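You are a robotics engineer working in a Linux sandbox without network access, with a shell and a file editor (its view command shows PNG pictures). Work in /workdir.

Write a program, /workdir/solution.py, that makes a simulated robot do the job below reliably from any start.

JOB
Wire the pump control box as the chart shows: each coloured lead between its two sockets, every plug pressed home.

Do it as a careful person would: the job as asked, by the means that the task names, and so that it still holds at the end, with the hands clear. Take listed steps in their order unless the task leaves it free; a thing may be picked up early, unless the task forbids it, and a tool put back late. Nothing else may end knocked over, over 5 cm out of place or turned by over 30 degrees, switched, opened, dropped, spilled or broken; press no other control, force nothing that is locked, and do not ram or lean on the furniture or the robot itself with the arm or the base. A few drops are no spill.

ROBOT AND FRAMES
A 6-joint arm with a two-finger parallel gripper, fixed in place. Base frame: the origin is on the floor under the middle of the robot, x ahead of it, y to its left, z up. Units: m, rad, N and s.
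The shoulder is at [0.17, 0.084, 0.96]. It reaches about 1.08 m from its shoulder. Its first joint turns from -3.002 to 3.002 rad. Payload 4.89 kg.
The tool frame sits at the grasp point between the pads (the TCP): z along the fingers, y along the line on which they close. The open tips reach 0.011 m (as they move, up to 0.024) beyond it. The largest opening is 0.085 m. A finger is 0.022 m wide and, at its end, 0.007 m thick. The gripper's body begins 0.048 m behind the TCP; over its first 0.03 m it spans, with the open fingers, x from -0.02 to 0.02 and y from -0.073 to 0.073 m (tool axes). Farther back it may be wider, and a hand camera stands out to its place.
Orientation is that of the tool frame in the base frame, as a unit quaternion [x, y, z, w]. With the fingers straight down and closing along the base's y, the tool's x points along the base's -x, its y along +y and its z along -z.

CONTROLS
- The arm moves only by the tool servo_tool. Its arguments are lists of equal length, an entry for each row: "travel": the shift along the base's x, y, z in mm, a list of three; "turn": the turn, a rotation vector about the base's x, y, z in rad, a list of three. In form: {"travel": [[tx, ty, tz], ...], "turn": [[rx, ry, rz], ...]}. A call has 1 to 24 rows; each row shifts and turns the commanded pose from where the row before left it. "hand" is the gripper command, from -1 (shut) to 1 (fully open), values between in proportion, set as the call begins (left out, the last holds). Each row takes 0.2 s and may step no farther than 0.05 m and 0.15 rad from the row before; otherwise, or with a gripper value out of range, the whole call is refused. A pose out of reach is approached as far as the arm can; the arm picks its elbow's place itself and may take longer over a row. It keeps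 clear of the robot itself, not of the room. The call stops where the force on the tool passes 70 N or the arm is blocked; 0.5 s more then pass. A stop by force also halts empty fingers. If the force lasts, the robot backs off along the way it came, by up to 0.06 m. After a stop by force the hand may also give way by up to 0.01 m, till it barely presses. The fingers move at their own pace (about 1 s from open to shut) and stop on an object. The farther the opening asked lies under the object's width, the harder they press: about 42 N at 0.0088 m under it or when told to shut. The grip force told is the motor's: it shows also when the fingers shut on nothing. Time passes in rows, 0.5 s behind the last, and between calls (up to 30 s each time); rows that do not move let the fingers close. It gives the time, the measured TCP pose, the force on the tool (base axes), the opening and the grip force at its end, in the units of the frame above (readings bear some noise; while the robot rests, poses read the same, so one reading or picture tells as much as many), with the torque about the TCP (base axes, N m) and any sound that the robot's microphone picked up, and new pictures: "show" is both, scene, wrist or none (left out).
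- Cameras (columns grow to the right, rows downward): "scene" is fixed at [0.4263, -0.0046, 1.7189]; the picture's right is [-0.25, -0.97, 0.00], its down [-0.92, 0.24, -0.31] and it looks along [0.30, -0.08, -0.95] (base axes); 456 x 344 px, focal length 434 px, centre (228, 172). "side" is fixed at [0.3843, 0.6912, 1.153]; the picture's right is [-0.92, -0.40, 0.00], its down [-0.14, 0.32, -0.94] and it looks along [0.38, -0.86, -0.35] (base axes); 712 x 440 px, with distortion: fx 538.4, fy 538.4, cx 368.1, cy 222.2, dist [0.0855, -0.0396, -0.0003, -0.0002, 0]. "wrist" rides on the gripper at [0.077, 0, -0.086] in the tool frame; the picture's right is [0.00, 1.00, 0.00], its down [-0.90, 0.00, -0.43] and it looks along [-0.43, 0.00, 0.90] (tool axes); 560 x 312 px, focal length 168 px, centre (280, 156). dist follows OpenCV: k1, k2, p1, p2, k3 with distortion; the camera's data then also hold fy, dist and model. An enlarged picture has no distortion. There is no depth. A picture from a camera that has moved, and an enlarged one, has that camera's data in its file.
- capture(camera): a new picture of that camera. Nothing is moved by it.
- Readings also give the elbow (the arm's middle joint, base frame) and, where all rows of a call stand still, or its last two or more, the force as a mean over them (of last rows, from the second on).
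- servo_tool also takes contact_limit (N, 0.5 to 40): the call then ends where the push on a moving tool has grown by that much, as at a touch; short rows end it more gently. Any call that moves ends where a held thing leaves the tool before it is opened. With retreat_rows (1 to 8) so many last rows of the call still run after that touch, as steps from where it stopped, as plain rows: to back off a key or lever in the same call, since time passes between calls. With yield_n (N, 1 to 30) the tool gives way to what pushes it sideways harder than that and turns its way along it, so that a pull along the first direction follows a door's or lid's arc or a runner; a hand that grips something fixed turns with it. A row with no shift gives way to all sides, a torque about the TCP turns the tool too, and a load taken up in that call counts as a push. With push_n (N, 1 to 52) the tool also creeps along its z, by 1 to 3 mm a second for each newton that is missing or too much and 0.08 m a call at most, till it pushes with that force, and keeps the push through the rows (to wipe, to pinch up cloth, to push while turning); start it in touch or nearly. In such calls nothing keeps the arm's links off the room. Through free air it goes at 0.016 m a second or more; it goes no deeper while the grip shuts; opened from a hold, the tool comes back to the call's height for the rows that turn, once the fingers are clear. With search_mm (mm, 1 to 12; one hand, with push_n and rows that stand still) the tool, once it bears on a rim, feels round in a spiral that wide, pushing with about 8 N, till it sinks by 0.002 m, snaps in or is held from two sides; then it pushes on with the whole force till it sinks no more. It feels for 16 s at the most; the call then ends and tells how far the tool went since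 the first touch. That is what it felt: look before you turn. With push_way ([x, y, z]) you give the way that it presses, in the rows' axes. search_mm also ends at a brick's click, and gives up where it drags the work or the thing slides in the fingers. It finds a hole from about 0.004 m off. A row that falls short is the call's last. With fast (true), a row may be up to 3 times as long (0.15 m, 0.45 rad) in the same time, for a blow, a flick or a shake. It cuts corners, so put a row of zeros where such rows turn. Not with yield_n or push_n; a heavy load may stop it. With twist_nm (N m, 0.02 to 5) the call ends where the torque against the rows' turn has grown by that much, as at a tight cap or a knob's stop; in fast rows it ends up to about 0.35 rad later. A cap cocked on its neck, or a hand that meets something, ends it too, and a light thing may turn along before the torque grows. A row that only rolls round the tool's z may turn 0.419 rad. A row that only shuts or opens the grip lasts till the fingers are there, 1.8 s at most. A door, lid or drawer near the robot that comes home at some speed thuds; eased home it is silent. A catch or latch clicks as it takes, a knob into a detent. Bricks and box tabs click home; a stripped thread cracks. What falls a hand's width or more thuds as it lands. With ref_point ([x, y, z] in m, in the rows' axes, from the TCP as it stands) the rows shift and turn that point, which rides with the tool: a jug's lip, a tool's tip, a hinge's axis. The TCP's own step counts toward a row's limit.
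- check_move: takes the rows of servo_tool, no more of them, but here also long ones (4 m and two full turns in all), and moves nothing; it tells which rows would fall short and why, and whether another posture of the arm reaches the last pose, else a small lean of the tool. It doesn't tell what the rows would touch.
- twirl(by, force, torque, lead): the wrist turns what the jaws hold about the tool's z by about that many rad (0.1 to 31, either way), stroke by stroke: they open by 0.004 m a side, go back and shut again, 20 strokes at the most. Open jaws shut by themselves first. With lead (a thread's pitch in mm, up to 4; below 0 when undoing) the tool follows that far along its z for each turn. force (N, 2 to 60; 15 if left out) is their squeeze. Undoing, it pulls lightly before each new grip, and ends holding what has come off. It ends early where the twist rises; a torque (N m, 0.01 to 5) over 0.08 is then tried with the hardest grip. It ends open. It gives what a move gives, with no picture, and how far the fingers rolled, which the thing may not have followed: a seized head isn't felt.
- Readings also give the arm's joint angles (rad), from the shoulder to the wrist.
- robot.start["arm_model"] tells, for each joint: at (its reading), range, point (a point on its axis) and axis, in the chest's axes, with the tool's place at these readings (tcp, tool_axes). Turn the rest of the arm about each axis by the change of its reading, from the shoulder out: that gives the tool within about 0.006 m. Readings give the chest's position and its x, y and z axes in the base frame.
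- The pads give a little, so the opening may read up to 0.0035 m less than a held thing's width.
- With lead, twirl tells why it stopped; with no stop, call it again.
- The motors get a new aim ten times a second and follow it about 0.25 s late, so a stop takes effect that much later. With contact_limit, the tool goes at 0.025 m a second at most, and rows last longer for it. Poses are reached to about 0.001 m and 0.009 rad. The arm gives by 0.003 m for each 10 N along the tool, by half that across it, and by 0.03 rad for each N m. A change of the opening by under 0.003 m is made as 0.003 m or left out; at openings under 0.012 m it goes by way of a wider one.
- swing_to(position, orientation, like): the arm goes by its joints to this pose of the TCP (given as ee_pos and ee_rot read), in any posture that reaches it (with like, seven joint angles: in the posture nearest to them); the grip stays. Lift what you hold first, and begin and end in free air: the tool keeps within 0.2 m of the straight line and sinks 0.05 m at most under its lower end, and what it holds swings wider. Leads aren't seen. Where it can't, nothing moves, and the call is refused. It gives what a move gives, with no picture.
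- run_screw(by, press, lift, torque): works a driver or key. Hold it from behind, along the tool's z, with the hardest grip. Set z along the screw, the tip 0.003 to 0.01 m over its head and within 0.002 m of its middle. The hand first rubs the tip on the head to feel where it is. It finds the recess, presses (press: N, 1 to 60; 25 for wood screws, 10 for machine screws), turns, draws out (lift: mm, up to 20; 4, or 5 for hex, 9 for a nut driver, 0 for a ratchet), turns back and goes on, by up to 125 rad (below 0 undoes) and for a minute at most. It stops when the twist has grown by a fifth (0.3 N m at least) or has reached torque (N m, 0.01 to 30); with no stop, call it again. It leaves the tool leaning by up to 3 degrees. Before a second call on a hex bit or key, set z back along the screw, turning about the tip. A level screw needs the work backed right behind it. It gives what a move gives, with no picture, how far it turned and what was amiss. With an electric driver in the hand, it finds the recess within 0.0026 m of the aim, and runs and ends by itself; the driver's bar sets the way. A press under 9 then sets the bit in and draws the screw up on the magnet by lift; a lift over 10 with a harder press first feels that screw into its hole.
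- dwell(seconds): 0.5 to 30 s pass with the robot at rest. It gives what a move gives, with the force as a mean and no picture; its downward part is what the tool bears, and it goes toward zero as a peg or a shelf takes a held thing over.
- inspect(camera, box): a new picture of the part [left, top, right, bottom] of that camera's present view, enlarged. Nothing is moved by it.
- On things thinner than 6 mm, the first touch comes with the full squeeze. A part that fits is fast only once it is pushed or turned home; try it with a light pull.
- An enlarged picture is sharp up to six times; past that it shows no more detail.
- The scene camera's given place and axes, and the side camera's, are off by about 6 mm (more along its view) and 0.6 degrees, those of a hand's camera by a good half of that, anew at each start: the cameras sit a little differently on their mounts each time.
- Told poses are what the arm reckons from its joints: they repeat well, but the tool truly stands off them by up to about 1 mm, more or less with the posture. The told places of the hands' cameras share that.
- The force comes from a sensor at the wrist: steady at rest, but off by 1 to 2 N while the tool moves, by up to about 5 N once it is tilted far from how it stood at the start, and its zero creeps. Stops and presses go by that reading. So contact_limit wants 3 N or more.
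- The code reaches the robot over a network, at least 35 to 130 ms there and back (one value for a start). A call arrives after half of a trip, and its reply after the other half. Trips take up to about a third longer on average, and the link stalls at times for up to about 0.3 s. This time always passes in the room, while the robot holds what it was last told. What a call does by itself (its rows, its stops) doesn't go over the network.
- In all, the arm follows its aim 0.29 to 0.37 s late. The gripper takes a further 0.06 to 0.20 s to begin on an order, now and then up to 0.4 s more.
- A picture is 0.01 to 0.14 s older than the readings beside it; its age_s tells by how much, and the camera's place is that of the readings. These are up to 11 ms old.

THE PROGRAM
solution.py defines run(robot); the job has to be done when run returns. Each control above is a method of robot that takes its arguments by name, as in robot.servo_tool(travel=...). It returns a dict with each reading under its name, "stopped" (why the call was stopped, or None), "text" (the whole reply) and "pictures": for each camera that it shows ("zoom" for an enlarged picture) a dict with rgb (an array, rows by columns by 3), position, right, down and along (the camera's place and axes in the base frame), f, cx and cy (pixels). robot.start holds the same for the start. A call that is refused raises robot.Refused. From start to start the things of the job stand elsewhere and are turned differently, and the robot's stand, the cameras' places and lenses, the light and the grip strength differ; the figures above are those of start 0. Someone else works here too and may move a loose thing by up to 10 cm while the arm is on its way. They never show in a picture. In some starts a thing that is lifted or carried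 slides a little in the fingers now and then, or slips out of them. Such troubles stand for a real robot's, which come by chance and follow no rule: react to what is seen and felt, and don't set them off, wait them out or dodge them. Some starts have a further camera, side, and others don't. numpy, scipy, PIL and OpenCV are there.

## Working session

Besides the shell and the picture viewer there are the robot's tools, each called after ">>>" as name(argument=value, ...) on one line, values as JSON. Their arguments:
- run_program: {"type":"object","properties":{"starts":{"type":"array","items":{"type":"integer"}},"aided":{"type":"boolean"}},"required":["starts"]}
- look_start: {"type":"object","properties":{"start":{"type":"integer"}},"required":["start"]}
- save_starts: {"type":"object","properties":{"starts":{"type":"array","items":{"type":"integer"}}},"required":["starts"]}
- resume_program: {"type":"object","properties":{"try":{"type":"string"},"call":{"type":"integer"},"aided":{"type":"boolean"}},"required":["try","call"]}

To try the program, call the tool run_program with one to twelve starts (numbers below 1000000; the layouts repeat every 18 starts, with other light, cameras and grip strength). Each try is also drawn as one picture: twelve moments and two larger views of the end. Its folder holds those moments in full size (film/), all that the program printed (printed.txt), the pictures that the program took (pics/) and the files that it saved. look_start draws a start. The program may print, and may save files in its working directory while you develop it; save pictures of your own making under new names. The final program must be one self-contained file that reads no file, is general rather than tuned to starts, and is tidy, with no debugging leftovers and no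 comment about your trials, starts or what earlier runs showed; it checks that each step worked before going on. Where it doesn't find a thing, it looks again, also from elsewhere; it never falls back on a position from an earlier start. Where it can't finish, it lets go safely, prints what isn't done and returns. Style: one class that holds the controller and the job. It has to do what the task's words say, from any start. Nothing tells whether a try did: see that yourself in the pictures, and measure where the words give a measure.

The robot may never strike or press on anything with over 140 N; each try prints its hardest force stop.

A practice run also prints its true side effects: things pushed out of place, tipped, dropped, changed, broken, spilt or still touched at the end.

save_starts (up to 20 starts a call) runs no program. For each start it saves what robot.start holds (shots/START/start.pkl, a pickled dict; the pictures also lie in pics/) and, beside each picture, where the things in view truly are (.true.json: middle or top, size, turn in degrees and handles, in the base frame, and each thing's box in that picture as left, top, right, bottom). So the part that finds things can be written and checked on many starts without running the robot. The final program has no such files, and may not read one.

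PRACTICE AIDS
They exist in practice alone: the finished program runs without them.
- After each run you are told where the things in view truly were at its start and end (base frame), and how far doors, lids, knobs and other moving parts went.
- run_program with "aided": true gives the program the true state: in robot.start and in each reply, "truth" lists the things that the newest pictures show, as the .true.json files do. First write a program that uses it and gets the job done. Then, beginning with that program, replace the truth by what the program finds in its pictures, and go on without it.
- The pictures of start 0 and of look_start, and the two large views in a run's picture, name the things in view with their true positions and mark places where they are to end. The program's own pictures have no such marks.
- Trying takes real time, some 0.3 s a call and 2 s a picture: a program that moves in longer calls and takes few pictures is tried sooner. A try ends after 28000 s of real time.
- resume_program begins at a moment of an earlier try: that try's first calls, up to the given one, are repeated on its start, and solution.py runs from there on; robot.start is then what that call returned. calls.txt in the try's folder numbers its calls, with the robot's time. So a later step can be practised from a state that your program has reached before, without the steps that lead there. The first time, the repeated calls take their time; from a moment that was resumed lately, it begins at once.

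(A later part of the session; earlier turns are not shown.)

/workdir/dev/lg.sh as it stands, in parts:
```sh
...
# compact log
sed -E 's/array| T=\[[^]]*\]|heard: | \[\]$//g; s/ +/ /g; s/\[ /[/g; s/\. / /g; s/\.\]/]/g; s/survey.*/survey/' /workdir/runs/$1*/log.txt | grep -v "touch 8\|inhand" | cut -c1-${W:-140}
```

```bash
cd /workdir; sed -n 880,1344p dev/job.py
```

```text
    def searches(self, colour):
        """Points to look at, and from which heights: where the lead was last seen, then all over the bench."""
        for fresh in (False, True):
            if fresh:
                self.survey()
            guesses, looked = [middle(plug) for _, plug in self.loose.get(colour, [])], []
            for guess in guesses[:6 if fresh else 1]:
                point = np.mean([other for other in guesses[:2] + [guess] if np.linalg.norm(other - guess) < 0.06], 0)
                if all(np.linalg.norm(point - other) > 0.04 for other in looked):
                    looked.append(point)
                    over_box = [(70, 55), (38, 26)] if fresh else [(22, 13), (62, 45)]
                    for elevations in over_box if self.over_box(point) else [(70, 50)]:
                        yield point, elevations

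    def locate(self, colour, most):
        """The lead's loose plugs and the views that show them best."""
        best, shown_in = [], []
        for point, elevations in self.searches(colour):
            found, views = self.look_at(colour, point, elevations)
            if found and (not best or found[0][0] > best[0][0]):
                best, shown_in = found[:most], views
                if best[0][0] > 0.85:
                    break
        self.loose[colour] = best or self.loose[colour]
        plugs = [plug for _, plug in best]
        self.neighbours = self.leads_beside(colour, plugs, shown_in)
        return plugs, shown_in

    def leads_beside(self, colour, plugs, views):
        """Balls on other leads that lie so near the plugs that the fingers could catch them."""
        patch = block_of_points((-0.03, -0.03, CABLE), (0.03, 0.03, RADIUS), 0.002)
        points = np.vstack([patch[:0]] + [patch + [*middle(plug)[:2], self.bench] for plug in plugs])
        others = [other for other in self.loose if other not in (colour, "black")]
        found = [lead_points([self.colour_view(view, other) for view in views], points) for other in others]
        return balls_at(np.vstack([patch[:0]] + found), CABLE)

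    def cable_pieces(self, colour, point):
        """Straight pieces of the lead's cable round the point, each standing in for a plug, the highest first."""
        views = [self.colour_view(self.look_from(point, turn, elevation, 0.1), colour)
                 for turn, elevation in ((-45, 55), (0, 79), (45, 55))]
        points = lead_points(views, block_of_points((-0.13, -0.13, CABLE), (0.13, 0.13, 0.13), 0.002) + [*point[:2], self.bench])
        pieces = straight_pieces(points[self.distance_to_fixtures(points) > 0])
        pieces = sorted(pieces, key=lambda piece: -piece[0][2])[:16]
        return [Plug(centre - 0.014 * sign * way, sign * way) for centre, way in pieces for sign in (1, -1)]

    def partner(self, colour):
        """The lead's other plug as it hangs from the held one, or None."""
        held, drop = middle(in_room(self.pose, self.held)), self.drop(colour)

        def in_reach(points):
            aside, below = np.linalg.norm((points - held)[..., :2], axis=-1), (held - points)[..., 2]
            return (aside < 0.06 + 0.25 * drop) & (below > 0.5 * drop - 0.01) & (below < 1.3 * drop + 0.03)

        around = held + block_of_points((-0.14, -0.14, -0.4), (0.14, 0.14, 0.02), 0.004)
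        for half in (0.09, 0.2):
            self.let_hang()
            view = self.colour_view(self.picture(held - drop * UP - 0.03 * self.front, half), colour)
            beside = np.linalg.norm(np.cross(unit(around - view["eye"]), held - view["eye"]), axis=1) > 0.012
            for _, guess in find_plugs([view], around[beside & in_reach(around)], HANGING)[:3]:
                close = self.colour_view(self.picture(middle(guess), 0.03), colour)
                sight = middle(guess) - close["eye"]
                ray = block_of_points((-0.04, -0.04, 0.6), (0.041, 0.041, 1.4), 0.016) * np.linalg.norm(sight)
                for score, plug in find_plugs([close], close["eye"] + ray @ frame(sight, UP).T, HANGING)[:1]:
                    if score > SURE and plug.axis[2] > 0.85 and in_reach(middle(plug)):
                        return plug
        return None

    def rise(self, views, colour, socket):
        """How far the colour's plug stands out of the socket in each view that tells; infinite if the socket is open."""
        point, rises = self.sockets()[socket], []
        for view in views:
            view = self.colour_view(view, colour)
            plug = fit_plug([view], Plug(point, UP), IN_SOCKET)
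            if score_of([view], plug) > 0.55:
                rises.append(plug.shoulder[2] - point[2])
            elif find_ring(view, point, 0.002) is not None:
                rises.append(np.inf)
        return rises

    # Planning

    def drop(self, colour):
        """About how far a lead's plug hangs below the held one; a lead is the longer the wider its span."""
        a, b = LAYOUT[list(self.wiring[colour])]
        return 1.25 * np.linalg.norm(a - b) - 0.04

    def usual_hang(self, colour, side, R):
        """About where the tip of a lead's plug hangs from that of the other, held upright with these tool axes."""
        drop = self.drop(colour)
        back = unit(R[:, 2] * [1, 1, 0])
        return min(0.5 * drop, 0.05) * back + 0.029 * side * (drop < LONG) * R[:, 1] - 0.9 * drop * UP

    def grasps(self, plug, pitches, depths=(0.0057,), radius=RADIUS):
        """The clear ways to take the plug, each with its cost."""
        others = [plug_balls(other) for found in self.loose.values() for score, other in found[:2]
                  if score > SURE and np.linalg.norm(middle(other) - middle(plug)) > 0.01]
        others, cables = np.vstack(others + [np.zeros((0, 4))]), np.vstack([self.arches(), self.neighbours])
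        top = frame(plug.axis, UP + 0.001 * self.front)[:, 0]
        for pitch, depth, turn in product(pitches, depths, range(-180, 180, 10)):
            grasp = Grasp(plug, spin(plug.axis * np.radians(turn)) @ top, pitch, depth, radius)
            poses = [shifted(grasp_pose(grasp), back * way_off(grasp.side)) for back in (0, 0.01, 0.025, 0.045)]
            slack = min(self.slack(poses[0]), self.slack(poses[-1]))
            if slack < 0:
                continue
            balls = np.vstack([self.body(pose, AJAR) for pose in poses]
                              + [self.body(poses[0], opening) for opening in (AJAR / 2 + radius, 2 * radius)])
            if (balls[:, 2] - balls[:, 3]).min() < self.bench - 0.0005:
                continue
            room, to_cables = min(self.clearance(balls), self.gap(balls, others)), self.gap(balls, cables)
            if room > 0.0008 and (to_cables > 0 or self.brush_cables):
                cost = abs(pitch - pitches[0]) / 20 + (depths[0] - depth) / 0.002 + 2 * self.times_tried(poses[0][0], 0.004)
                yield cost + shortfall(room, 0.006) + shortfall(slack, 0.02) + 2 * shortfall(to_cables, 0.012), grasp

    def times_tried(self, points, within):
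        return sum(np.linalg.norm(points - tried, axis=-1) < within for tried in self.tried)

    def insertions(self, socket, held):
        """The clear ways to seat the held plug in the socket: cost, the hand's lean and the tool's axes."""
        arches = self.arches()
        for turn in range(-105, 106, 15):
            lean = self.round_from_front(turn)
            pose = upright_pose(held, self.sockets()[socket], lean)
            slack = min(self.slack(pose), self.slack(shifted(pose, 0.1 * UP)))
            balls = np.vstack([self.body(shifted(pose, back * way_off(lean)), AJAR) for back in (0, 0.02, 0.04)])
            room = self.gap(balls, self.standing_plugs())
            if slack > 0.005 and room > 0.002 and self.clearance(balls) > 0.001:
                cost = abs(turn) / 150 + shortfall(room, 0.008) + shortfall(slack, 0.04)
                yield cost + 2 * shortfall(self.gap(balls, arches), 0.012), lean, pose[1]

    def standing_room(self, long):
        """Spots to stand a hanging plug on, and their cost: on the blocks or, for a long lead, before the box."""
        spots = plane_grid(self.box[:3], self.box_axes, (0.21, 0.27), 0.003).reshape(-1, 3)
        if long:
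            spots = spots[::3] - BOX_HEIGHT * UP
            margin = ((spots - self.box[:3]) @ self.front + PARTS[11, 0] - 0.02) / 2
            taken = np.mean([~self.bare(spots + 0.04 * way) for way in LYING.axes[::3]], 0)
        else:
            u, v, _ = ((spots - self.box[:3]) @ self.box_axes).T[..., None]
            front, back, right, left, _ = PARTS[:5].T
            margin, taken = np.minimum(np.minimum(u - front, back - u), np.minimum(v - right, left - v)).max(1), 0
        spots, cost = spots[margin > 0.008], (6 * shortfall(margin, 0.022) + 12 * taken)[margin > 0.008]
        things = np.vstack([self.arches(), self.standing_plugs()])
        if len(things):
            cost += 8 * shortfall(np.linalg.norm(spots[:, None, :2] - things[:, :2], axis=-1).min(1), 0.036)
        return spots, cost + 3 * self.times_tried(spots, 0.02)

    def first_endings(self, held, colour, hang):
        """Cost, socket, lean and the spot for the partner, whose tip hangs so from the held one's in tool axes."""
        pair, drop = self.wiring[colour], self.drop(colour)
        long = drop > LONG
        rest = (SPREAD + np.linalg.norm(LAYOUT[pair[0]] - LAYOUT[pair[1]])) / 2
        spots, room = self.standing_room(long)
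        for socket, target in (pair, pair[::-1]):
            offsets = (spots - self.sockets()[socket]) * [1, 1, 0]
            apart = np.linalg.norm(offsets, axis=1)
            to_go = np.linalg.norm(spots - self.sockets()[target], axis=1)
            usual = room + to_go / (0.06 if long else 0.03) + 8 * shortfall(apart, SPREAD)
            for cost, lean, R in self.insertions(socket, held):
                if long:
                    strain = (apart - 0.11 - 0.15 * drop) / 0.03
                else:
                    strain = np.linalg.norm(offsets - rest * unit(R @ hang * [1, 1, 0]), axis=1) / 0.03
                costs = usual + strain ** 2 + 6 * np.maximum(0, unit(offsets) @ lean + 0.3 * long)
                yield cost + 0.5 * costs.min(), socket, lean, spots[np.argmin(costs)]

    def second_endings(self, held, socket, first):
        """Cost and lean for a lead's second plug; a far stretched cable is kept off the fingers."""
        span = self.sockets()[first] - self.sockets()[socket]
        for cost, lean, _ in self.insertions(socket, held):
            yield cost + (1 + unit(span) @ lean) * (np.linalg.norm(span) / 0.2) ** 2, lean

    def choose_grasp(self, colour, plugs):
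        """The best grasp that lets a plug be seated straight away, or None."""
        options, endings = [], {}
        socket, first = sorted(self.wiring[colour], key=self.seated.__contains__)
        for plug in plugs:
            for cost, grasp in self.grasps(plug, (35, 45, 25, 60, 75) if first in self.seated else (35, 45, 25)):
                hand, held = partner_side(grasp, plugs), in_hand(grasp_pose(grasp), plug)
                kind = grasp.pitch, hand
                if kind not in endings and first in self.seated:
                    endings[kind] = list(self.second_endings(held, socket, first))
                elif kind not in endings:
                    endings[kind] = [(end[0], end[2]) for end in self.first_endings(held, colour, (-0.5, hand, 0.4))]
                options += [(cost + ending + twist(grasp, lean), grasp) for ending, lean in endings[kind]]
        return cheapest(options)

    def places(self, drop):
        """Plugs laid flat on bare bench where the lead has room and can be taken well, each with its cost."""
        now = in_room(self.pose, self.held)
        spots = plane_grid(self.box[:3] + (RADIUS - BOX_HEIGHT) * UP, self.box_axes, (0.2, 0.46), 0.02).reshape(-1, 3)
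        footprint = block_of_points((-0.02, -0.05, 0), (0.11 + 0.3 * drop, 0.051, 0.001), 0.01)
        for axis in LYING.axes[::2]:
            points = spots[:, None] + footprint @ frame(UP, axis).T - RADIUS * UP
            taken = 1 - self.bare(points.reshape(-1, 3)).reshape(len(spots), -1).mean(1)
            for spot, share in zip(spots[taken < 0.2], taken[taken < 0.2]):
                plug = Plug(spot, axis)
                poses = grasp_pose(Grasp(plug, UP, 35, 0.0057, RADIUS)), laid_pose(self.held, plug)
                if all(self.slack(shifted(pose, 0.05 * UP)) > 0.04 and self.clearance(self.body(pose, AJAR)) > 0.012
                       for pose in poses):
                    yield 40 * share + np.linalg.norm(spot - now.shoulder) / 0.2 + 0.5 * (1 - axis @ now.axis), plug

    # Handling

    def holds(self):
        return self.held_radius * 2 - 0.0035 < self.state["opening"] < self.held_radius * 2 + 0.0025

    def take(self, colour, grasp, views):
        """Grips the plug, if a last look finds it still there."""
        pose, way = grasp_pose(grasp), way_off(grasp.side)
        if self.travel(shifted(pose, 0.035 * way)):
            self.grip(AJAR)
            view = self.colour_view(self.picture(middle(grasp.plug), 0.03), colour)
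            plug = self.settle(views + [view], grasp.plug)
            if score_of([view], plug) > 0.35 and self.close_on(grasp._replace(plug=plug)):
                return True
        self.tried += [pose[0], middle(grasp.plug)]
        return False

    def close_on(self, grasp):
        """Shuts the fingers on a plug or cable, less deeply where something beside it is in their way."""
        pose, self.held_radius = grasp_pose(grasp), grasp.radius
        if self.servo([shifted(pose, 0.01 * way_off(grasp.side))], contact_limit=6):
            self.servo([pose], contact_limit=5)
        while hold_depth(in_hand(self.pose, grasp.plug)) > 0.0012:
            self.held = in_hand(self.pose, grasp.plug)
            self.grip(SHUT)
            if self.holds():
                return True
            if self.state["opening"] < grasp.radius:
                break
            self.grip(AJAR)
            if not self.servo([shifted(self.pose, 0.0035 * grasp.side)], contact_limit=5):
                break
        self.let_go(grasp.side)
        return False

    def let_go(self, side):
        """Opens and backs off to that side; a cable that catches is stripped off along the fingers."""
        self.grip(AJAR)
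        self.held = None
        for _ in range(3):
            if self.servo([self.within_reach(shifted(self.pose, 0.045 * way_off(side)))], contact_limit=5):
                return
            back = self.pose[0] - 0.01 * way_off(side), self.pose[1]
            self.servo([back, shifted(back, -0.03 * back[1][:, 2])], contact_limit=5)

    def put_down(self):
        """Lowers what is still held till it rests on something, and lets go."""
        if self.holds():
            self.servo([shifted(self.pose, (self.bench - self.pose[0][2]) * UP)], contact_limit=4)
        self.let_go(unit(-self.pose[1][:, 2] * [1, 1, 0.1]))

    def lift(self, height):
        return self.servo([shifted(self.pose, 0.012 * UP), self.within_reach(shifted(self.pose, height * UP))]) and self.holds()

    def lay_down(self, colour, side):
        """Lays the held lead on a free part of the bench, its other plug first and off to that side."""
        drop = self.drop(colour)
        plug = cheapest(self.places(drop)) if self.holds() else None
        if plug is not None and self.lift(0.08):
            pose = laid_pose(self.held, plug)
            above = shifted(pose, (drop + 0.07) * UP + (0.04 + 0.4 * drop) * plug.axis + 0.05 * side * pose[1][:, 1])
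            if self.travel(self.within_reach(above), drop + np.array([0.07, 0.13, 0.19])):
                self.servo([shifted(pose, 0.012 * UP)], 0.02)
                self.loose[colour] = [(1, plug)]
        self.put_down()

    def fish_out(self, colour):
        """Lifts a lead gently by its cable and lays it on the bench; tells whether there was a clear way to."""
        point = ([middle(plug) for _, plug in self.loose[colour]] + [self.box[:3]])[0]
        pieces = self.cable_pieces(colour, point)
        grasp = cheapest(option for piece in pieces for option in self.grasps(piece, (90, 60), (0.005, 0.002), CABLE))
        if grasp is None:
            return False
        self.tried.append(grasp_pose(grasp)[0])
        if self.travel(shifted(grasp_pose(grasp), 0.035 * way_off(grasp.side))):
            self.grip(AJAR)
            if not self.close_on(grasp):
                return True
            if self.servo([self.within_reach(shifted(self.pose, (self.drop(colour) + 0.05) * UP))], contact_limit=5):
                self.lay_down(colour, 0)
            else:
                self.put_down()
        return True

    def seat(self, colour, socket, lean):
        """Presses the held plug home and lets go of it; one that has slid in the fingers is first felt into the hole."""
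        point, level = self.sockets()[socket], np.inf
        probes = [(along / 1000, {}) for along in (0, -3, 3, -6, 6, -9, -12)] + [(0, {"search_mm": 6})]
        for along, options in probes:
            over = upright_pose(self.held, point + along * lean + (PIN + 0.003) * UP, lean)
            self.servo([shifted(over, (self.pose[0] - over[0]) * UP), over], 0.015, contact_limit=8)
            if not self.holds():
                return False
            self.press(socket, 8, **options)
            if self.pose[0][2] < level - 0.0007 or options:
                if self.push_home(socket, np.cross(lean, UP) * along / 0.035):
                    self.seated.add(socket)
                    self.let_go(lean)
                    if socket not in self.latched:
                        self.check([colour], doubted=socket)
                    return True
            level = min(level, self.pose[0][2])
            self.ease_off()
            self.servo([shifted(self.pose, (max(0, over[0][2] - self.pose[0][2]) + 0.004) * UP)])
        return False

    def push_home(self, socket, righting):
        """Turns the plug upright about the socket's mouth and presses; tells whether it went in."""
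        if righting.any():
            self.servo([turned(self.pose, righting, self.sockets()[socket])])
        touched = self.pose[0][2]
        self.press(socket, 22)
        if socket not in self.latched and touched - self.pose[0][2] < 0.002:
            return False
        self.press(socket, 30)
        self.ease_off()
        return True

    def carry_to_box(self, colour):
        """Brings the held lead before the box, high enough to hang free."""
        height = self.drop(colour) + 0.12
        point = self.sockets()[list(self.wiring[colour])].mean(0)
        point += (0.15 - (point - self.box[:3]) @ self.front) * self.front + height * UP
        return self.lift(0.07) and self.travel(upright_pose(self.held, point, self.front), (height, height + 0.05))

    def seat_first(self, colour, side):
        """Stands the lead's hanging plug on a flat spot, where it can be taken next, and seats the held one."""
        partner = self.partner(colour)
        if partner is None:
            hang = self.usual_hang(colour, side, self.pose[1])
        else:
            hang = tip(partner) - tip(in_room(self.pose, self.held))
        hang = hang @ self.pose[1]
        ending = cheapest((cost, rest) for cost, *rest in self.first_endings(self.held, colour, hang))
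        if ending is None or not self.holds():
            return False
        socket, lean, spot = ending
        over = upright_pose(self.held, self.sockets()[socket] + (PIN + 0.006) * UP, lean)
        touching = upright_pose(self.held, spot - over[1] @ hang + PIN * UP, lean)
        if not self.travel(shifted(touching, (self.pose[0] - touching[0]) * UP), (0,)):
            return False
        self.let_hang()
        self.tried.append(spot)
        self.loose[colour] = [(0, Plug(spot + PIN * UP, UP))]
        landing = shifted(touching, max(-0.01 if self.drop(colour) > LONG else -0.03, over[0][2] - touching[0][2]) * UP)
        return self.servo([landing], 0.015) and self.travel(over, (0,), 0.008) and self.seat(colour, socket, lean)

    def seat_second(self, colour, grasp):
        socket, first = sorted(self.wiring[colour], key=self.seated.__contains__)
        lean = cheapest((cost + twist(grasp, lean), lean) for cost, lean in self.second_endings(self.held, socket, first))
        if lean is None or not self.lift(0.014):
            return False
        self.loose[colour] = [(0, Plug(self.sockets()[socket], UP))]
        over = upright_pose(self.held, self.sockets()[socket] + 0.022 * UP, lean)
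        return self.travel(over, (0, 0.05, 0.08)) and self.seat(colour, socket, lean)

    # The job

    def advance(self, colour):
        """One step with a lead: seats a plug, or else puts the lead where that can be done."""
        seated = self.seated.intersection(self.wiring[colour])
        plugs, views = self.locate(colour, 2 - len(seated))
        grasp = self.choose_grasp(colour, plugs)
        if seated:
            if grasp is None:
                self.free_socket(colour, seated.pop())
            elif self.take(colour, grasp, views) and not self.seat_second(colour, grasp):
                self.put_down()
            return
        steep = (option for plug in plugs for option in self.grasps(plug, (75, 90, 60, 105, 120), (0.0057, 0.002)))
        ready, grasp = grasp is not None, grasp or cheapest(steep)
        if grasp is None:
            self.brush_cables |= not self.fish_out(colour)
        elif self.take(colour, grasp, views):
            side = partner_side(grasp, plugs)
            for view in self.overview:
                view["bare"] |= view["leads"].pop(colour, False)
            ready &= hold_depth(self.held) > 0.0035
            if not (ready and self.carry_to_box(colour) and self.seat_first(colour, side)):
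                self.lay_down(colour, side)

    def free_socket(self, colour, socket):
        """Counts the socket's plug as loose, so that it is sought there and taken anew."""
        self.seated.remove(socket)
        self.latched.discard(socket)
        self.loose[colour] = [(0, Plug(self.sockets()[socket], UP))]

    def press_again(self, colour, socket, rise, views):
        """Presses home a plug that stands a little out of its socket."""
        self.free_socket(colour, socket)
        grasp = cheapest(self.grasps(Plug(self.sockets()[socket] + rise * UP, UP), (35, 45)))
        if grasp is not None and self.take(colour, grasp, [self.colour_view(view, colour) for view in views]):
            for force in (8, 22, 30):
                self.press(socket, force)
            self.ease_off()
            self.let_go(grasp.side)
        self.seated.add(socket)

    def check(self, colours, sights=((-25, 30), (25, 30)), doubted=None):
        """Looks whether the leads' plugs are home and sees to those that are not; tells whether all were."""
        plugs = [(colour, socket) for colour in colours for socket in self.seated.intersection(self.wiring[colour])]
        points = self.sockets()[[socket for colour in colours for socket in self.wiring[colour]]]
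        centre, half = points.mean(0) + 0.01 * UP, 0.03 + np.ptp(points, axis=0).max() / 3
        wide, sound = [self.look_from(centre, turn, elevation, half) for turn, elevation in sights], True
        for colour, socket in plugs:
            rises, allowed = self.rise(wide, colour, socket), 0.003 if socket in self.latched else 0.0013
            if median_low(rises or [np.inf]) > allowed or socket == doubted:
                close = [self.look_from(self.sockets()[socket], turn, 48, 0.04) for turn in (-45, 10, 45)]
                rise = median_low(self.rise(close, colour, socket) or rises or [np.inf])
                if rise > 0.005:
                    self.free_socket(colour, socket)
                elif rise > allowed or socket == doubted:
                    self.press_again(colour, socket, rise, close)
                sound &= rise <= allowed
        return sound

    def is_wired(self, colour):
        return self.seated.issuperset(self.wiring[colour])

    def wire(self, colour):
        self.tried = []
        for step in range(12):
            self.brush_cables |= step >= 7
            if not self.is_wired(colour):
                self.advance(colour)
            elif self.check([colour]):
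                self.loose.pop(colour, None)
                break
        self.brush_cables = False

    def work(self):
        """Wires the leads from the back of the box to its front, so that the hand has a free way to each."""
        self.find_box()
        self.read_chart()
        self.calibrate()
        self.survey()
        order = sorted(self.wiring, key=lambda colour: -LAYOUT[list(self.wiring[colour]), 0].sum())
        for _ in range(3):
            for colour in order:
                if not self.is_wired(colour):
                    self.wire(colour)
            if self.check(order, ((30, 40), (0, 50), (-30, 40))) and len(self.seated) == len(SOCKETS):
                return
        empty = [name for socket, name in enumerate(SOCKETS) if socket not in self.seated]
        raise Unfinished("no plug is home in " + ", ".join(empty) if empty else "a plug is not quite home")

    def withdraw(self):
        """Lets go of anything held and takes the hand well clear of the box."""
        if self.held is not None:
            self.put_down()
        if self.box is not None:
            self.travel(self.within_reach(view_pose(self.box[:3], self.front, 55, 0.36)))

    def run(self):
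        try:
            self.work()
            print("All leads are wired as the chart shows.")
        except (Unfinished, self.robot.Refused) as trouble:
            print(f"Not done: {trouble}.")
        self.withdraw()


def run(robot):
    BoxWiring(robot).run()
```

```bash
cd /workdir; cp dev/job.py dev/job_v5.py; sed -E 's/array| T=\[[^]]*\]|heard: | \[\]$//g; s/ +/ /g; s/\[ /[/g; s/\. / /g; s/\.\]/]/g; s/survey.*/survey/' runs/031_start6/log.txt | cut -c1-130 | head -230
```

```text
#21 survey
== 031_start6_black call 21
#25 look black [102 -218 -36] (70, 50) ['1.03 (73 -224 -36|0.61 -0.79 0.00)', '1.03 (105 -198 -36|0.61 -0.79 0.00)']
#31 take True [73 -224 -36] 75 38 5.3 0.012
#35 servo err 27.0 t=68.0 at=[100.5 -320 -35.7] F=[1.2, 0.7, 2.3] open=0.012 stop=TOUCH
#37 put down t=71.9 at=[72.7 -366.7 13.3] F=[0.5, 1.0, 0.0] open=0.0249 stop=None
#37 laid (100 -320 -36|-0.50 -0.87 0.00) 1.0
#41 look black [94 -330 -36] (70, 50) ['1.05 (102 -321 -36|-0.57 -0.82 0.00)']
#46 take True [102 -321 -36] 35 -35 5.4 0.012
#51 partner (([9., 31., -28]), ([-0.14, 0.16, 0.98]))
 ASKEW 17 0
 seat motor COM 15 spot [54 -60 0]
#57 touch 8 117.3 [58.2 -115.8 8.5] 8.9
#58 press 22 119.7 [60.2 -115.4 7.9] 21.2
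#64 touch 8 127.1 [61 -115.1 7.7] 8.7
#68 touch 8 132.6 [55.3 -116.6 7.4] 7.4
#72 touch 8 138.2 [65.3 -114.5 5.9] 7.1
#74 press 22 141.8 [64.2 -115 6 ] 22.7
#80 touch 8 149.4 [52.7 -117.4 7.4] 7.2
#84 touch 8 155.2 [66.6 -114.3 5.7] 7.7
#89 touch 8 161.7 [70 -112.7 7.4] 7.2
#93 touch 8 {'search_mm': 6} 182.9 [63.6 -117 2.9] 7.3 ['went: [0.0057, -0.0011, -0.0038]']
#94 press 22 185.2 [66.1 -117.2 0.1] 20.9
#95 press 30 187.6 [68.5 -116.9 -6.6] 22.0
#109 AGAIN black motor COM
#112 take False [58 -116 0] 35 -140 0.0252
#112 rise True bla: bla:0.3
#116 look black [58 -116 12] (22, 13) ['0.81 (53 -54 6|1.00 -0.09 0.00)']
#120 look black [58 -116 12] (62, 45) ['0.60 (79 -57 11|-0.91 0.11 -0.40)']
#129 survey
#133 look black [-92 154 -36] (70, 55) ['0.54 (-86 142 -16|-0.44 -0.09 0.89)']
#137 look black [-92 154 -36] (38, 26) ['0.57 (-100 140 -4|-0.53 -0.83 0.17)']
#141 look black [14 -22 6] (70, 55) ['0.80 (53 -54 6|0.99 -0.10 -0.03)']
#145 look black [14 -22 6] (38, 26) ['0.88 (52 -53 7|0.99 -0.11 -0.05)']
#145 FREE black motor COM
#149 look black [58 -116 12] (22, 13) ['0.83 (54 -117 4|0.99 0.12 0.03)', '0.83 (53 -54 6|1.00 -0.09 0.00)']
#153 look black [58 -116 12] (62, 45) ['0.93 (52 -116 6|0.99 0.10 -0.02)', '0.80 (53 -54 6|0.99 -0.10 -0.02)']
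#159 take True [52 -116 6] 75 -174 2.2 0.012
#163 servo err 30.0 t=309.8 at=[-79.5 -280.1 -35.9] F=[1.2, 0.2, 1.5] open=0.012 stop=TOUCH
#165 put down t=313.5 at=[-52.9 -327.8 15.9] F=[0.6, 1.2, -0.4] open=0.0249 stop=None
#165 laid (-80 -280 -36|0.50 -0.86 0.00) 1.0
#169 look black [-74 -290 -36] (70, 50) ['1.01 (-79 -278 -36|0.46 -0.89 0.00)']
#174 take True [-79 -278 -36] 35 28 5.6 0.012
#179 partner (([12., 29., -30]), ([-0.08, 0.19, 0.98]))
 ASKEW 0 3
 seat motor COM 15 spot [63 -42 0]
#185 touch 8 355.1 [58.4 -115.7 9.7] 7.3
#186 press 22 357.5 [59 -116.1 0.7] 19.4 ['snap']
#194 look black [63 -42 22] (22, 13) ['0.98 (57 -48 9|-0.19 -0.33 0.93)']
#199 take True [57 -48 9] 35 -39 5.6 0.0123
 ASKEW 10 0
 seat overload OUT 0 spot [63 -42 0]
#203 touch 8 386.1 [54.4 -62 8 ] 6.6
#204 press 22 388.5 [54.9 -62.3 5.4] 21.3
#205 press 30 390.9 [56 -62.3 4.1] 29.8
#220 FREE black overload OUT
#220 rise False bla:6.0/5.9 bla:4.8/5.4/5.0 bla:0.3/0.2
#224 look black [53 -62 12] (22, 13) ['0.99 (53 -62 6|-0.02 -0.00 1.00)']
#229 take True [53 -62 6] 35 0 5.9 0.0123
 ASKEW 24 0
 seat overload OUT 0 spot [63 -42 0]
#233 touch 8 431.6 [53.3 -62.6 7.6] 6.4
#234 press 22 434.0 [57.1 -63 5.4] 20.3
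#235 press 30 436.4 [60.2 -63 0.5] 26.3
#250 FREE black overload OUT
#250 rise False bla:inf/inf bla:inf/-0.7/inf bla:0.6/0.5
#254 look black [53 -62 12] (22, 13) ['0.95 (42 -62 10|0.29 -0.04 0.96)']
#259 take True [42 -62 10] 35 2 5.4 0.0129
 ASKEW -10 0
 seat overload OUT 0 spot [63 -42 0]
#263 touch 8 477.0 [52.3 -62.5 8.8] 7.0
#264 press 22 479.4 [52.2 -62.7 9 ] 21.8
#270 touch 8 486.9 [56 -61.4 9 ] 7.2
#274 touch 8 492.4 [50 -62.5 6.8] 7.1
#276 press 22 495.8 [51.8 -62.5 -0.1] 12.5 ['snap']
#284 rise True bla:0.2/0.1 bla:0.5/0.3
DONE black True 506.1
== 031_start6_red call 284
#288 look red [6 223 -36] (70, 50) ['1.06 (-2 206 -36|-0.34 0.94 0.00)', '1.06 (37 220 -36|-0.34 0.94 0.00)']
#293 take True [-2 206 -36] 35 20 6.0 0.012
#298 partner (([9., -27., -27]), ([-0.18, -0.16, 0.97]))
 ASKEW 17 -2
 seat switch OUT 0 spot [63 -27 0]
#304 touch 8 550.6 [55.4 23.8 7.8] 7.7
#305 press 22 553.0 [55.5 23.5 7.4] 22.8
#310 touch 8 559.4 [55.9 23.7 8.1] 6.5
#314 touch 8 565.0 [50.3 23.3 10.1] 8.4
#318 touch 8 570.6 [59.1 24 9.8] 8.3
#322 touch 8 576.4 [47.3 24.3 9.5] 8.6
#326 touch 8 582.3 [61.6 24.1 9.7] 8.6
#330 touch 8 587.8 [65.2 23.9 9.8] 7.2
#334 touch 8 {'search_mm': 6} 601.5 [53.9 24.1 7 ] 1.9 ['went: [0.0001, 0.0011, -0.0028]']
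#335 press 22 603.9 [55.2 23.5 5.9] 22.6
#343 servo err 24.6 t=622.1 at=[160.8 -240.8 -26.6] F=[2.0, 3.9, 2.7] open=0.012 stop=TOUCH
#345 put down t=626.1 at=[123.7 -304.2 0.7] F=[2.3, 3.9, 1.4] open=0.0249 stop=None
#345 laid (160 -240 -36|-0.50 -0.87 0.00) -1.0
#350 look red [154 -250 -36] (70, 50) ['1.06 (158 -240 -36|-0.54 -0.84 0.00)']
#355 take True [158 -240 -36] 35 -33 5.7 0.012
#360 partner (([9., -28., -28]), ([-0.19, -0.15, 0.97]))
 ASKEW 0 -4
 seat switch OUT -15 spot [42 -24 0]
#366 touch 8 672.3 [52.9 24.1 9.8] 7.3
#367 press 22 674.7 [53 24.1 9.6] 22.1
#372 touch 8 681.3 [55.8 23.2 9.5] 7.3
#376 touch 8 686.8 [49.8 24.4 6.7] 8.4
#378 press 22 690.1 [50.8 24.1 5.8] 21.6
#384 touch 8 697.6 [58.4 21.9 9.1] 8.3
#388 touch 8 703.4 [48.1 25.5 9.1] 7.8
#393 touch 8 710.2 [61.3 22.3 9.3] 9.0
#397 touch 8 715.7 [65.9 21 9.4] 7.1
#401 touch 8 {'search_mm': 6} 728.8 [53 23.9 6.2] 1.9 ['went: [0.0002, 0.0004, -0.003]']
#402 press 22 731.2 [53 23.7 5.4] 21.4
#410 servo err 24.9 t=749.7 at=[160.2 -239.4 -30.2] F=[2.1, 2.7, 3.0] open=0.012 stop=TOUCH
#412 put down t=753.6 at=[125.1 -300.4 2 ] F=[2.2, 3.0, 1.2] open=0.0249 stop=None
#412 laid (160 -240 -36|-0.50 -0.87 0.00) 0.0
#416 look red [154 -250 -36] (70, 50) ['1.06 (156 -239 -36|-0.37 -0.93 0.00)']
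#421 take True [156 -239 -36] 35 -22 5.1 0.012
#426 partner (([10., -30., -28]), ([-0.17, -0.14, 0.97]))
 ASKEW 20 2
 seat switch OUT 0 spot [63 -27 0]
#432 touch 8 799.3 [53.7 24.3 7.4] 8.9
#433 press 22 801.7 [58 24.2 4.6] 19.8
#434 press 30 804.1 [60.3 23.7 -3.1] 24.9
#449 FREE red switch OUT
#449 rise False red: red:
#453 look red [53 24 12] (22, 13) ['0.81 (53 -30 6|0.95 0.32 -0.02)']
#457 look red [53 24 12] (62, 45) ['0.95 (42 25 6|0.99 0.17 -0.03)', '0.93 (52 -30 6|0.95 0.30 0.03)']
#462 take True [52 -30 6] 75 17 5.6 0.012
#466 servo err 26.7 t=858.2 at=[-119.5 -319.8 -35.8] F=[0.1, -0.2, 0.8] open=0.012 stop=TOUCH
#468 put down t=861.9 at=[-72.1 -292.5 12.3] F=[-0.2, -0.5, -0.8] open=0.0249 stop=None
#468 laid (-120 -320 -36|0.86 0.50 0.00) 1.0
#472 look red [-110 -314 -36] (70, 50) ['1.03 (-120 -319 -36|0.87 0.49 0.00)']
 beside 1 [8]
#477 take True [-120 -319 -36] 35 -61 5.5 0.012
#482 partner (([12., 37., -38]), ([-0.13, 0.16, 0.98]))
 ASKEW -17 0
 seat overload IN 0 spot [57 27 0]
#488 touch 8 902.9 [53 -24 9.4] 7.0
#489 press 22 905.2 [52.8 -24.1 9.1] 21.6
#495 touch 8 912.6 [56.5 -23.6 9.4] 8.8
#500 touch 8 919.1 [49.7 -24.1 9.7] 8.5
#504 touch 8 924.8 [58.6 -24.2 9.4] 6.8
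#508 touch 8 930.5 [47.1 -24.6 7.4] 8.8
#510 press 22 934.1 [48.8 -24.7 5.3] 21.6
#511 press 30 936.5 [51 -24.8 0.3] 28.5 ['snap']
#520 look red [57 27 22] (22, 13) ['1.00 (57 30 10|0.10 -0.01 1.00)']
#525 take True [57 30 10] 35 2 6.2 0.0129
 ASKEW 14 0
 seat switch OUT 0 spot [57 27 0]
#529 touch 8 963.3 [53.4 23.6 8.8] 9.1
#530 press 22 965.7 [56.6 23.3 7.7] 22.4
#536 touch 8 973.1 [56.5 23.8 7.3] 8.8
#540 touch 8 978.6 [50.2 24.1 7 ] 7.8
#544 touch 8 984.2 [61 23.7 5.5] 7.0
#546 press 22 987.9 [59.6 23.7 5.9] 21.9
#551 touch 8 994.6 [47.6 24.4 7.4] 8.8
#555 touch 8 1000.5 [63 23.9 7.3] 8.1
#559 touch 8 1006.0 [65.4 23.8 7.1] 6.7
#563 touch 8 {'search_mm': 6} 1027.1 [47.3 24.9 5.7] 8.2 ['went: [-0.0061, 0.0012, -0.0012]']
#564 press 22 1029.5 [48.4 25.3 4.7] 22.0
#569 servo err 79.1 t=1034.9 at=[45.7 27.3 4.8] F=[0.2, 1.0, 1.5] open=0.012 stop=TOUCH
#571 put down t=1038.8 at=[-3.1 26.6 61.9] F=[0.6, 0.7, 0.0] open=0.0249 stop=None
#575 look red [53 24 12] (22, 13) ['0.99 (37 28 9|0.37 0.02 0.93)']
#580 take True [37 28 9] 35 3 5.5 0.0129
 ASKEW 0 5
 seat switch OUT 0 spot [57 27 0]
#584 touch 8 1059.9 [53.6 23.9 8.9] 7.3
#585 press 22 1062.3 [53.6 23.8 8.9] 23.1
#590 touch 8 1068.7 [57 23.6 6.4] 6.2
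#592 press 22 1072.0 [56.2 23.5 5.6] 21.8
#597 touch 8 1078.5 [50.8 23.3 8.2] 9.1
#601 touch 8 1084.1 [59.4 23.3 8.4] 8.9
#606 touch 8 1090.9 [47.4 24.3 8.3] 6.9
#610 touch 8 1096.7 [62.3 23.8 8.4] 9.0
#614 touch 8 1102.2 [64.9 23.8 8.3] 6.7
#618 touch 8 {'search_mm': 6} 1119.3 [57 23.9 3.6] 1.5 ['went: [0.004, -0.0001, -0.0051]']
#619 press 22 1121.7 [57.4 23.7 -1.3] 20.9 ['snap']
#627 rise True red:0.0/0.1 red:0.2/0.1
DONE red True 1131.8
== 031_start6_brown call 627
#631 look brown [98 233 -36] (70, 50) ['1.06 (93 216 -36|-0.52 0.86 0.00)', '1.06 (129 238 -36|-0.52 0.85 0.00)']
#636 take True [93 216 -36] 35 31 5.9 0.012
#641 partner (([10., -28., -27]), ([-0.32, -0.11, 0.94]))
 ASKEW 8 2
 seat mains L -15 spot [54 60 0]
#647 touch 8 1177.3 [50.8 115.2 9.7] 6.6
#648 press 22 1179.8 [52.9 115 9.2] 21.7
#654 touch 8 1187.2 [53.6 115.6 9 ] 8.1
#658 touch 8 1192.7 [48.9 116.4 8.9] 8.6
#662 touch 8 1198.3 [56.5 113.7 6.8] 8.3
#664 press 22 1201.9 [55.1 114.2 0.8] 21.6 ['snap']
#673 look brown [54 60 22] (22, 13) ['1.00 (44 71 10|0.10 0.03 0.99)']
#678 take True [44 71 10] 35 5 5.8 0.0132
 ASKEW 28 0
 seat switch IN 0 spot [54 60 0]
#682 touch 8 1227.9 [53.2 61.5 6.7] 8.0
#683 press 22 1230.3 [57.5 60.9 1.5] 19.3
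#684 press 30 1232.6 [58.7 60.7 -3.8] 26.1
#699 FREE brown switch IN
#699 rise False bro:0.4/0.2 bro:inf bro:inf/inf
#703 look brown [53 62 12] (22, 13) ['1.00 (36 63 9|0.35 0.07 0.93)']
#708 take True [36 63 9] 35 -10 5.9 0.0123
 ASKEW 17 0
 seat switch IN 0 spot [54 60 0]
#712 touch 8 1274.8 [53.4 61.9 8.6] 6.9
#713 press 22 1277.1 [56.2 62 7.7] 20.5
#719 touch 8 1284.5 [56.9 62.5 7.5] 7.9
#723 touch 8 1290.1 [49.9 61.2 7.1] 7.3
#727 touch 8 1295.7 [61.2 61.2 5.7] 7.8
#729 press 22 1299.3 [59.8 61.3 6.2] 21.5
#735 touch 8 1306.9 [46.9 62.1 7.3] 7.0
#739 touch 8 1312.8 [62.5 61.5 5.7] 7.8
#743 touch 8 1318.2 [65.2 62.4 7.1] 7.2
#747 touch 8 {'search_mm': 6} 1339.4 [46.9 60.1 5.1] 8.0 ['went: [-0.0062, -0.0014, -0.0017]']
#748 press 22 1341.8 [49 60.7 3.2] 20.5
#749 press 30 1344.2 [51.8 61 -0.8] 27.4
#764 FREE brown switch IN
#764 rise False bro:0.2/0.2 bro: bro:inf/inf
#768 look brown [53 62 12] (22, 13) ['0.97 (31 64 9|0.43 0.01 0.90)']
#773 take True [31 64 9] 35 -10 5.7 0.0123
 seat switch IN 0 spot [54 60 0]
#777 touch 8 1385.1 [53.4 61.9 8.3] 6.5
#778 press 22 1387.5 [53.2 61.3 0 ] 20.9 ['snap']
#786 rise True bro:0.4/0.2 bro:0.4/0.0
DONE brown True 1397.6
== 031_start6_orange call 786
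#790 look orange [-2 -210 -36] (70, 50) ['1.06 (-18 -200 -36|0.18 -0.98 0.00)', '1.05 (23 -192 -36|0.23 -0.97 0.00)']
#795 take True [-18 -200 -36] 35 11 5.5 0.012
#800 partner (([29., 30., -47]), ([-0.03, 0.12, 0.99]))
 seat motor START 75 spot [-24 -48 0]
```

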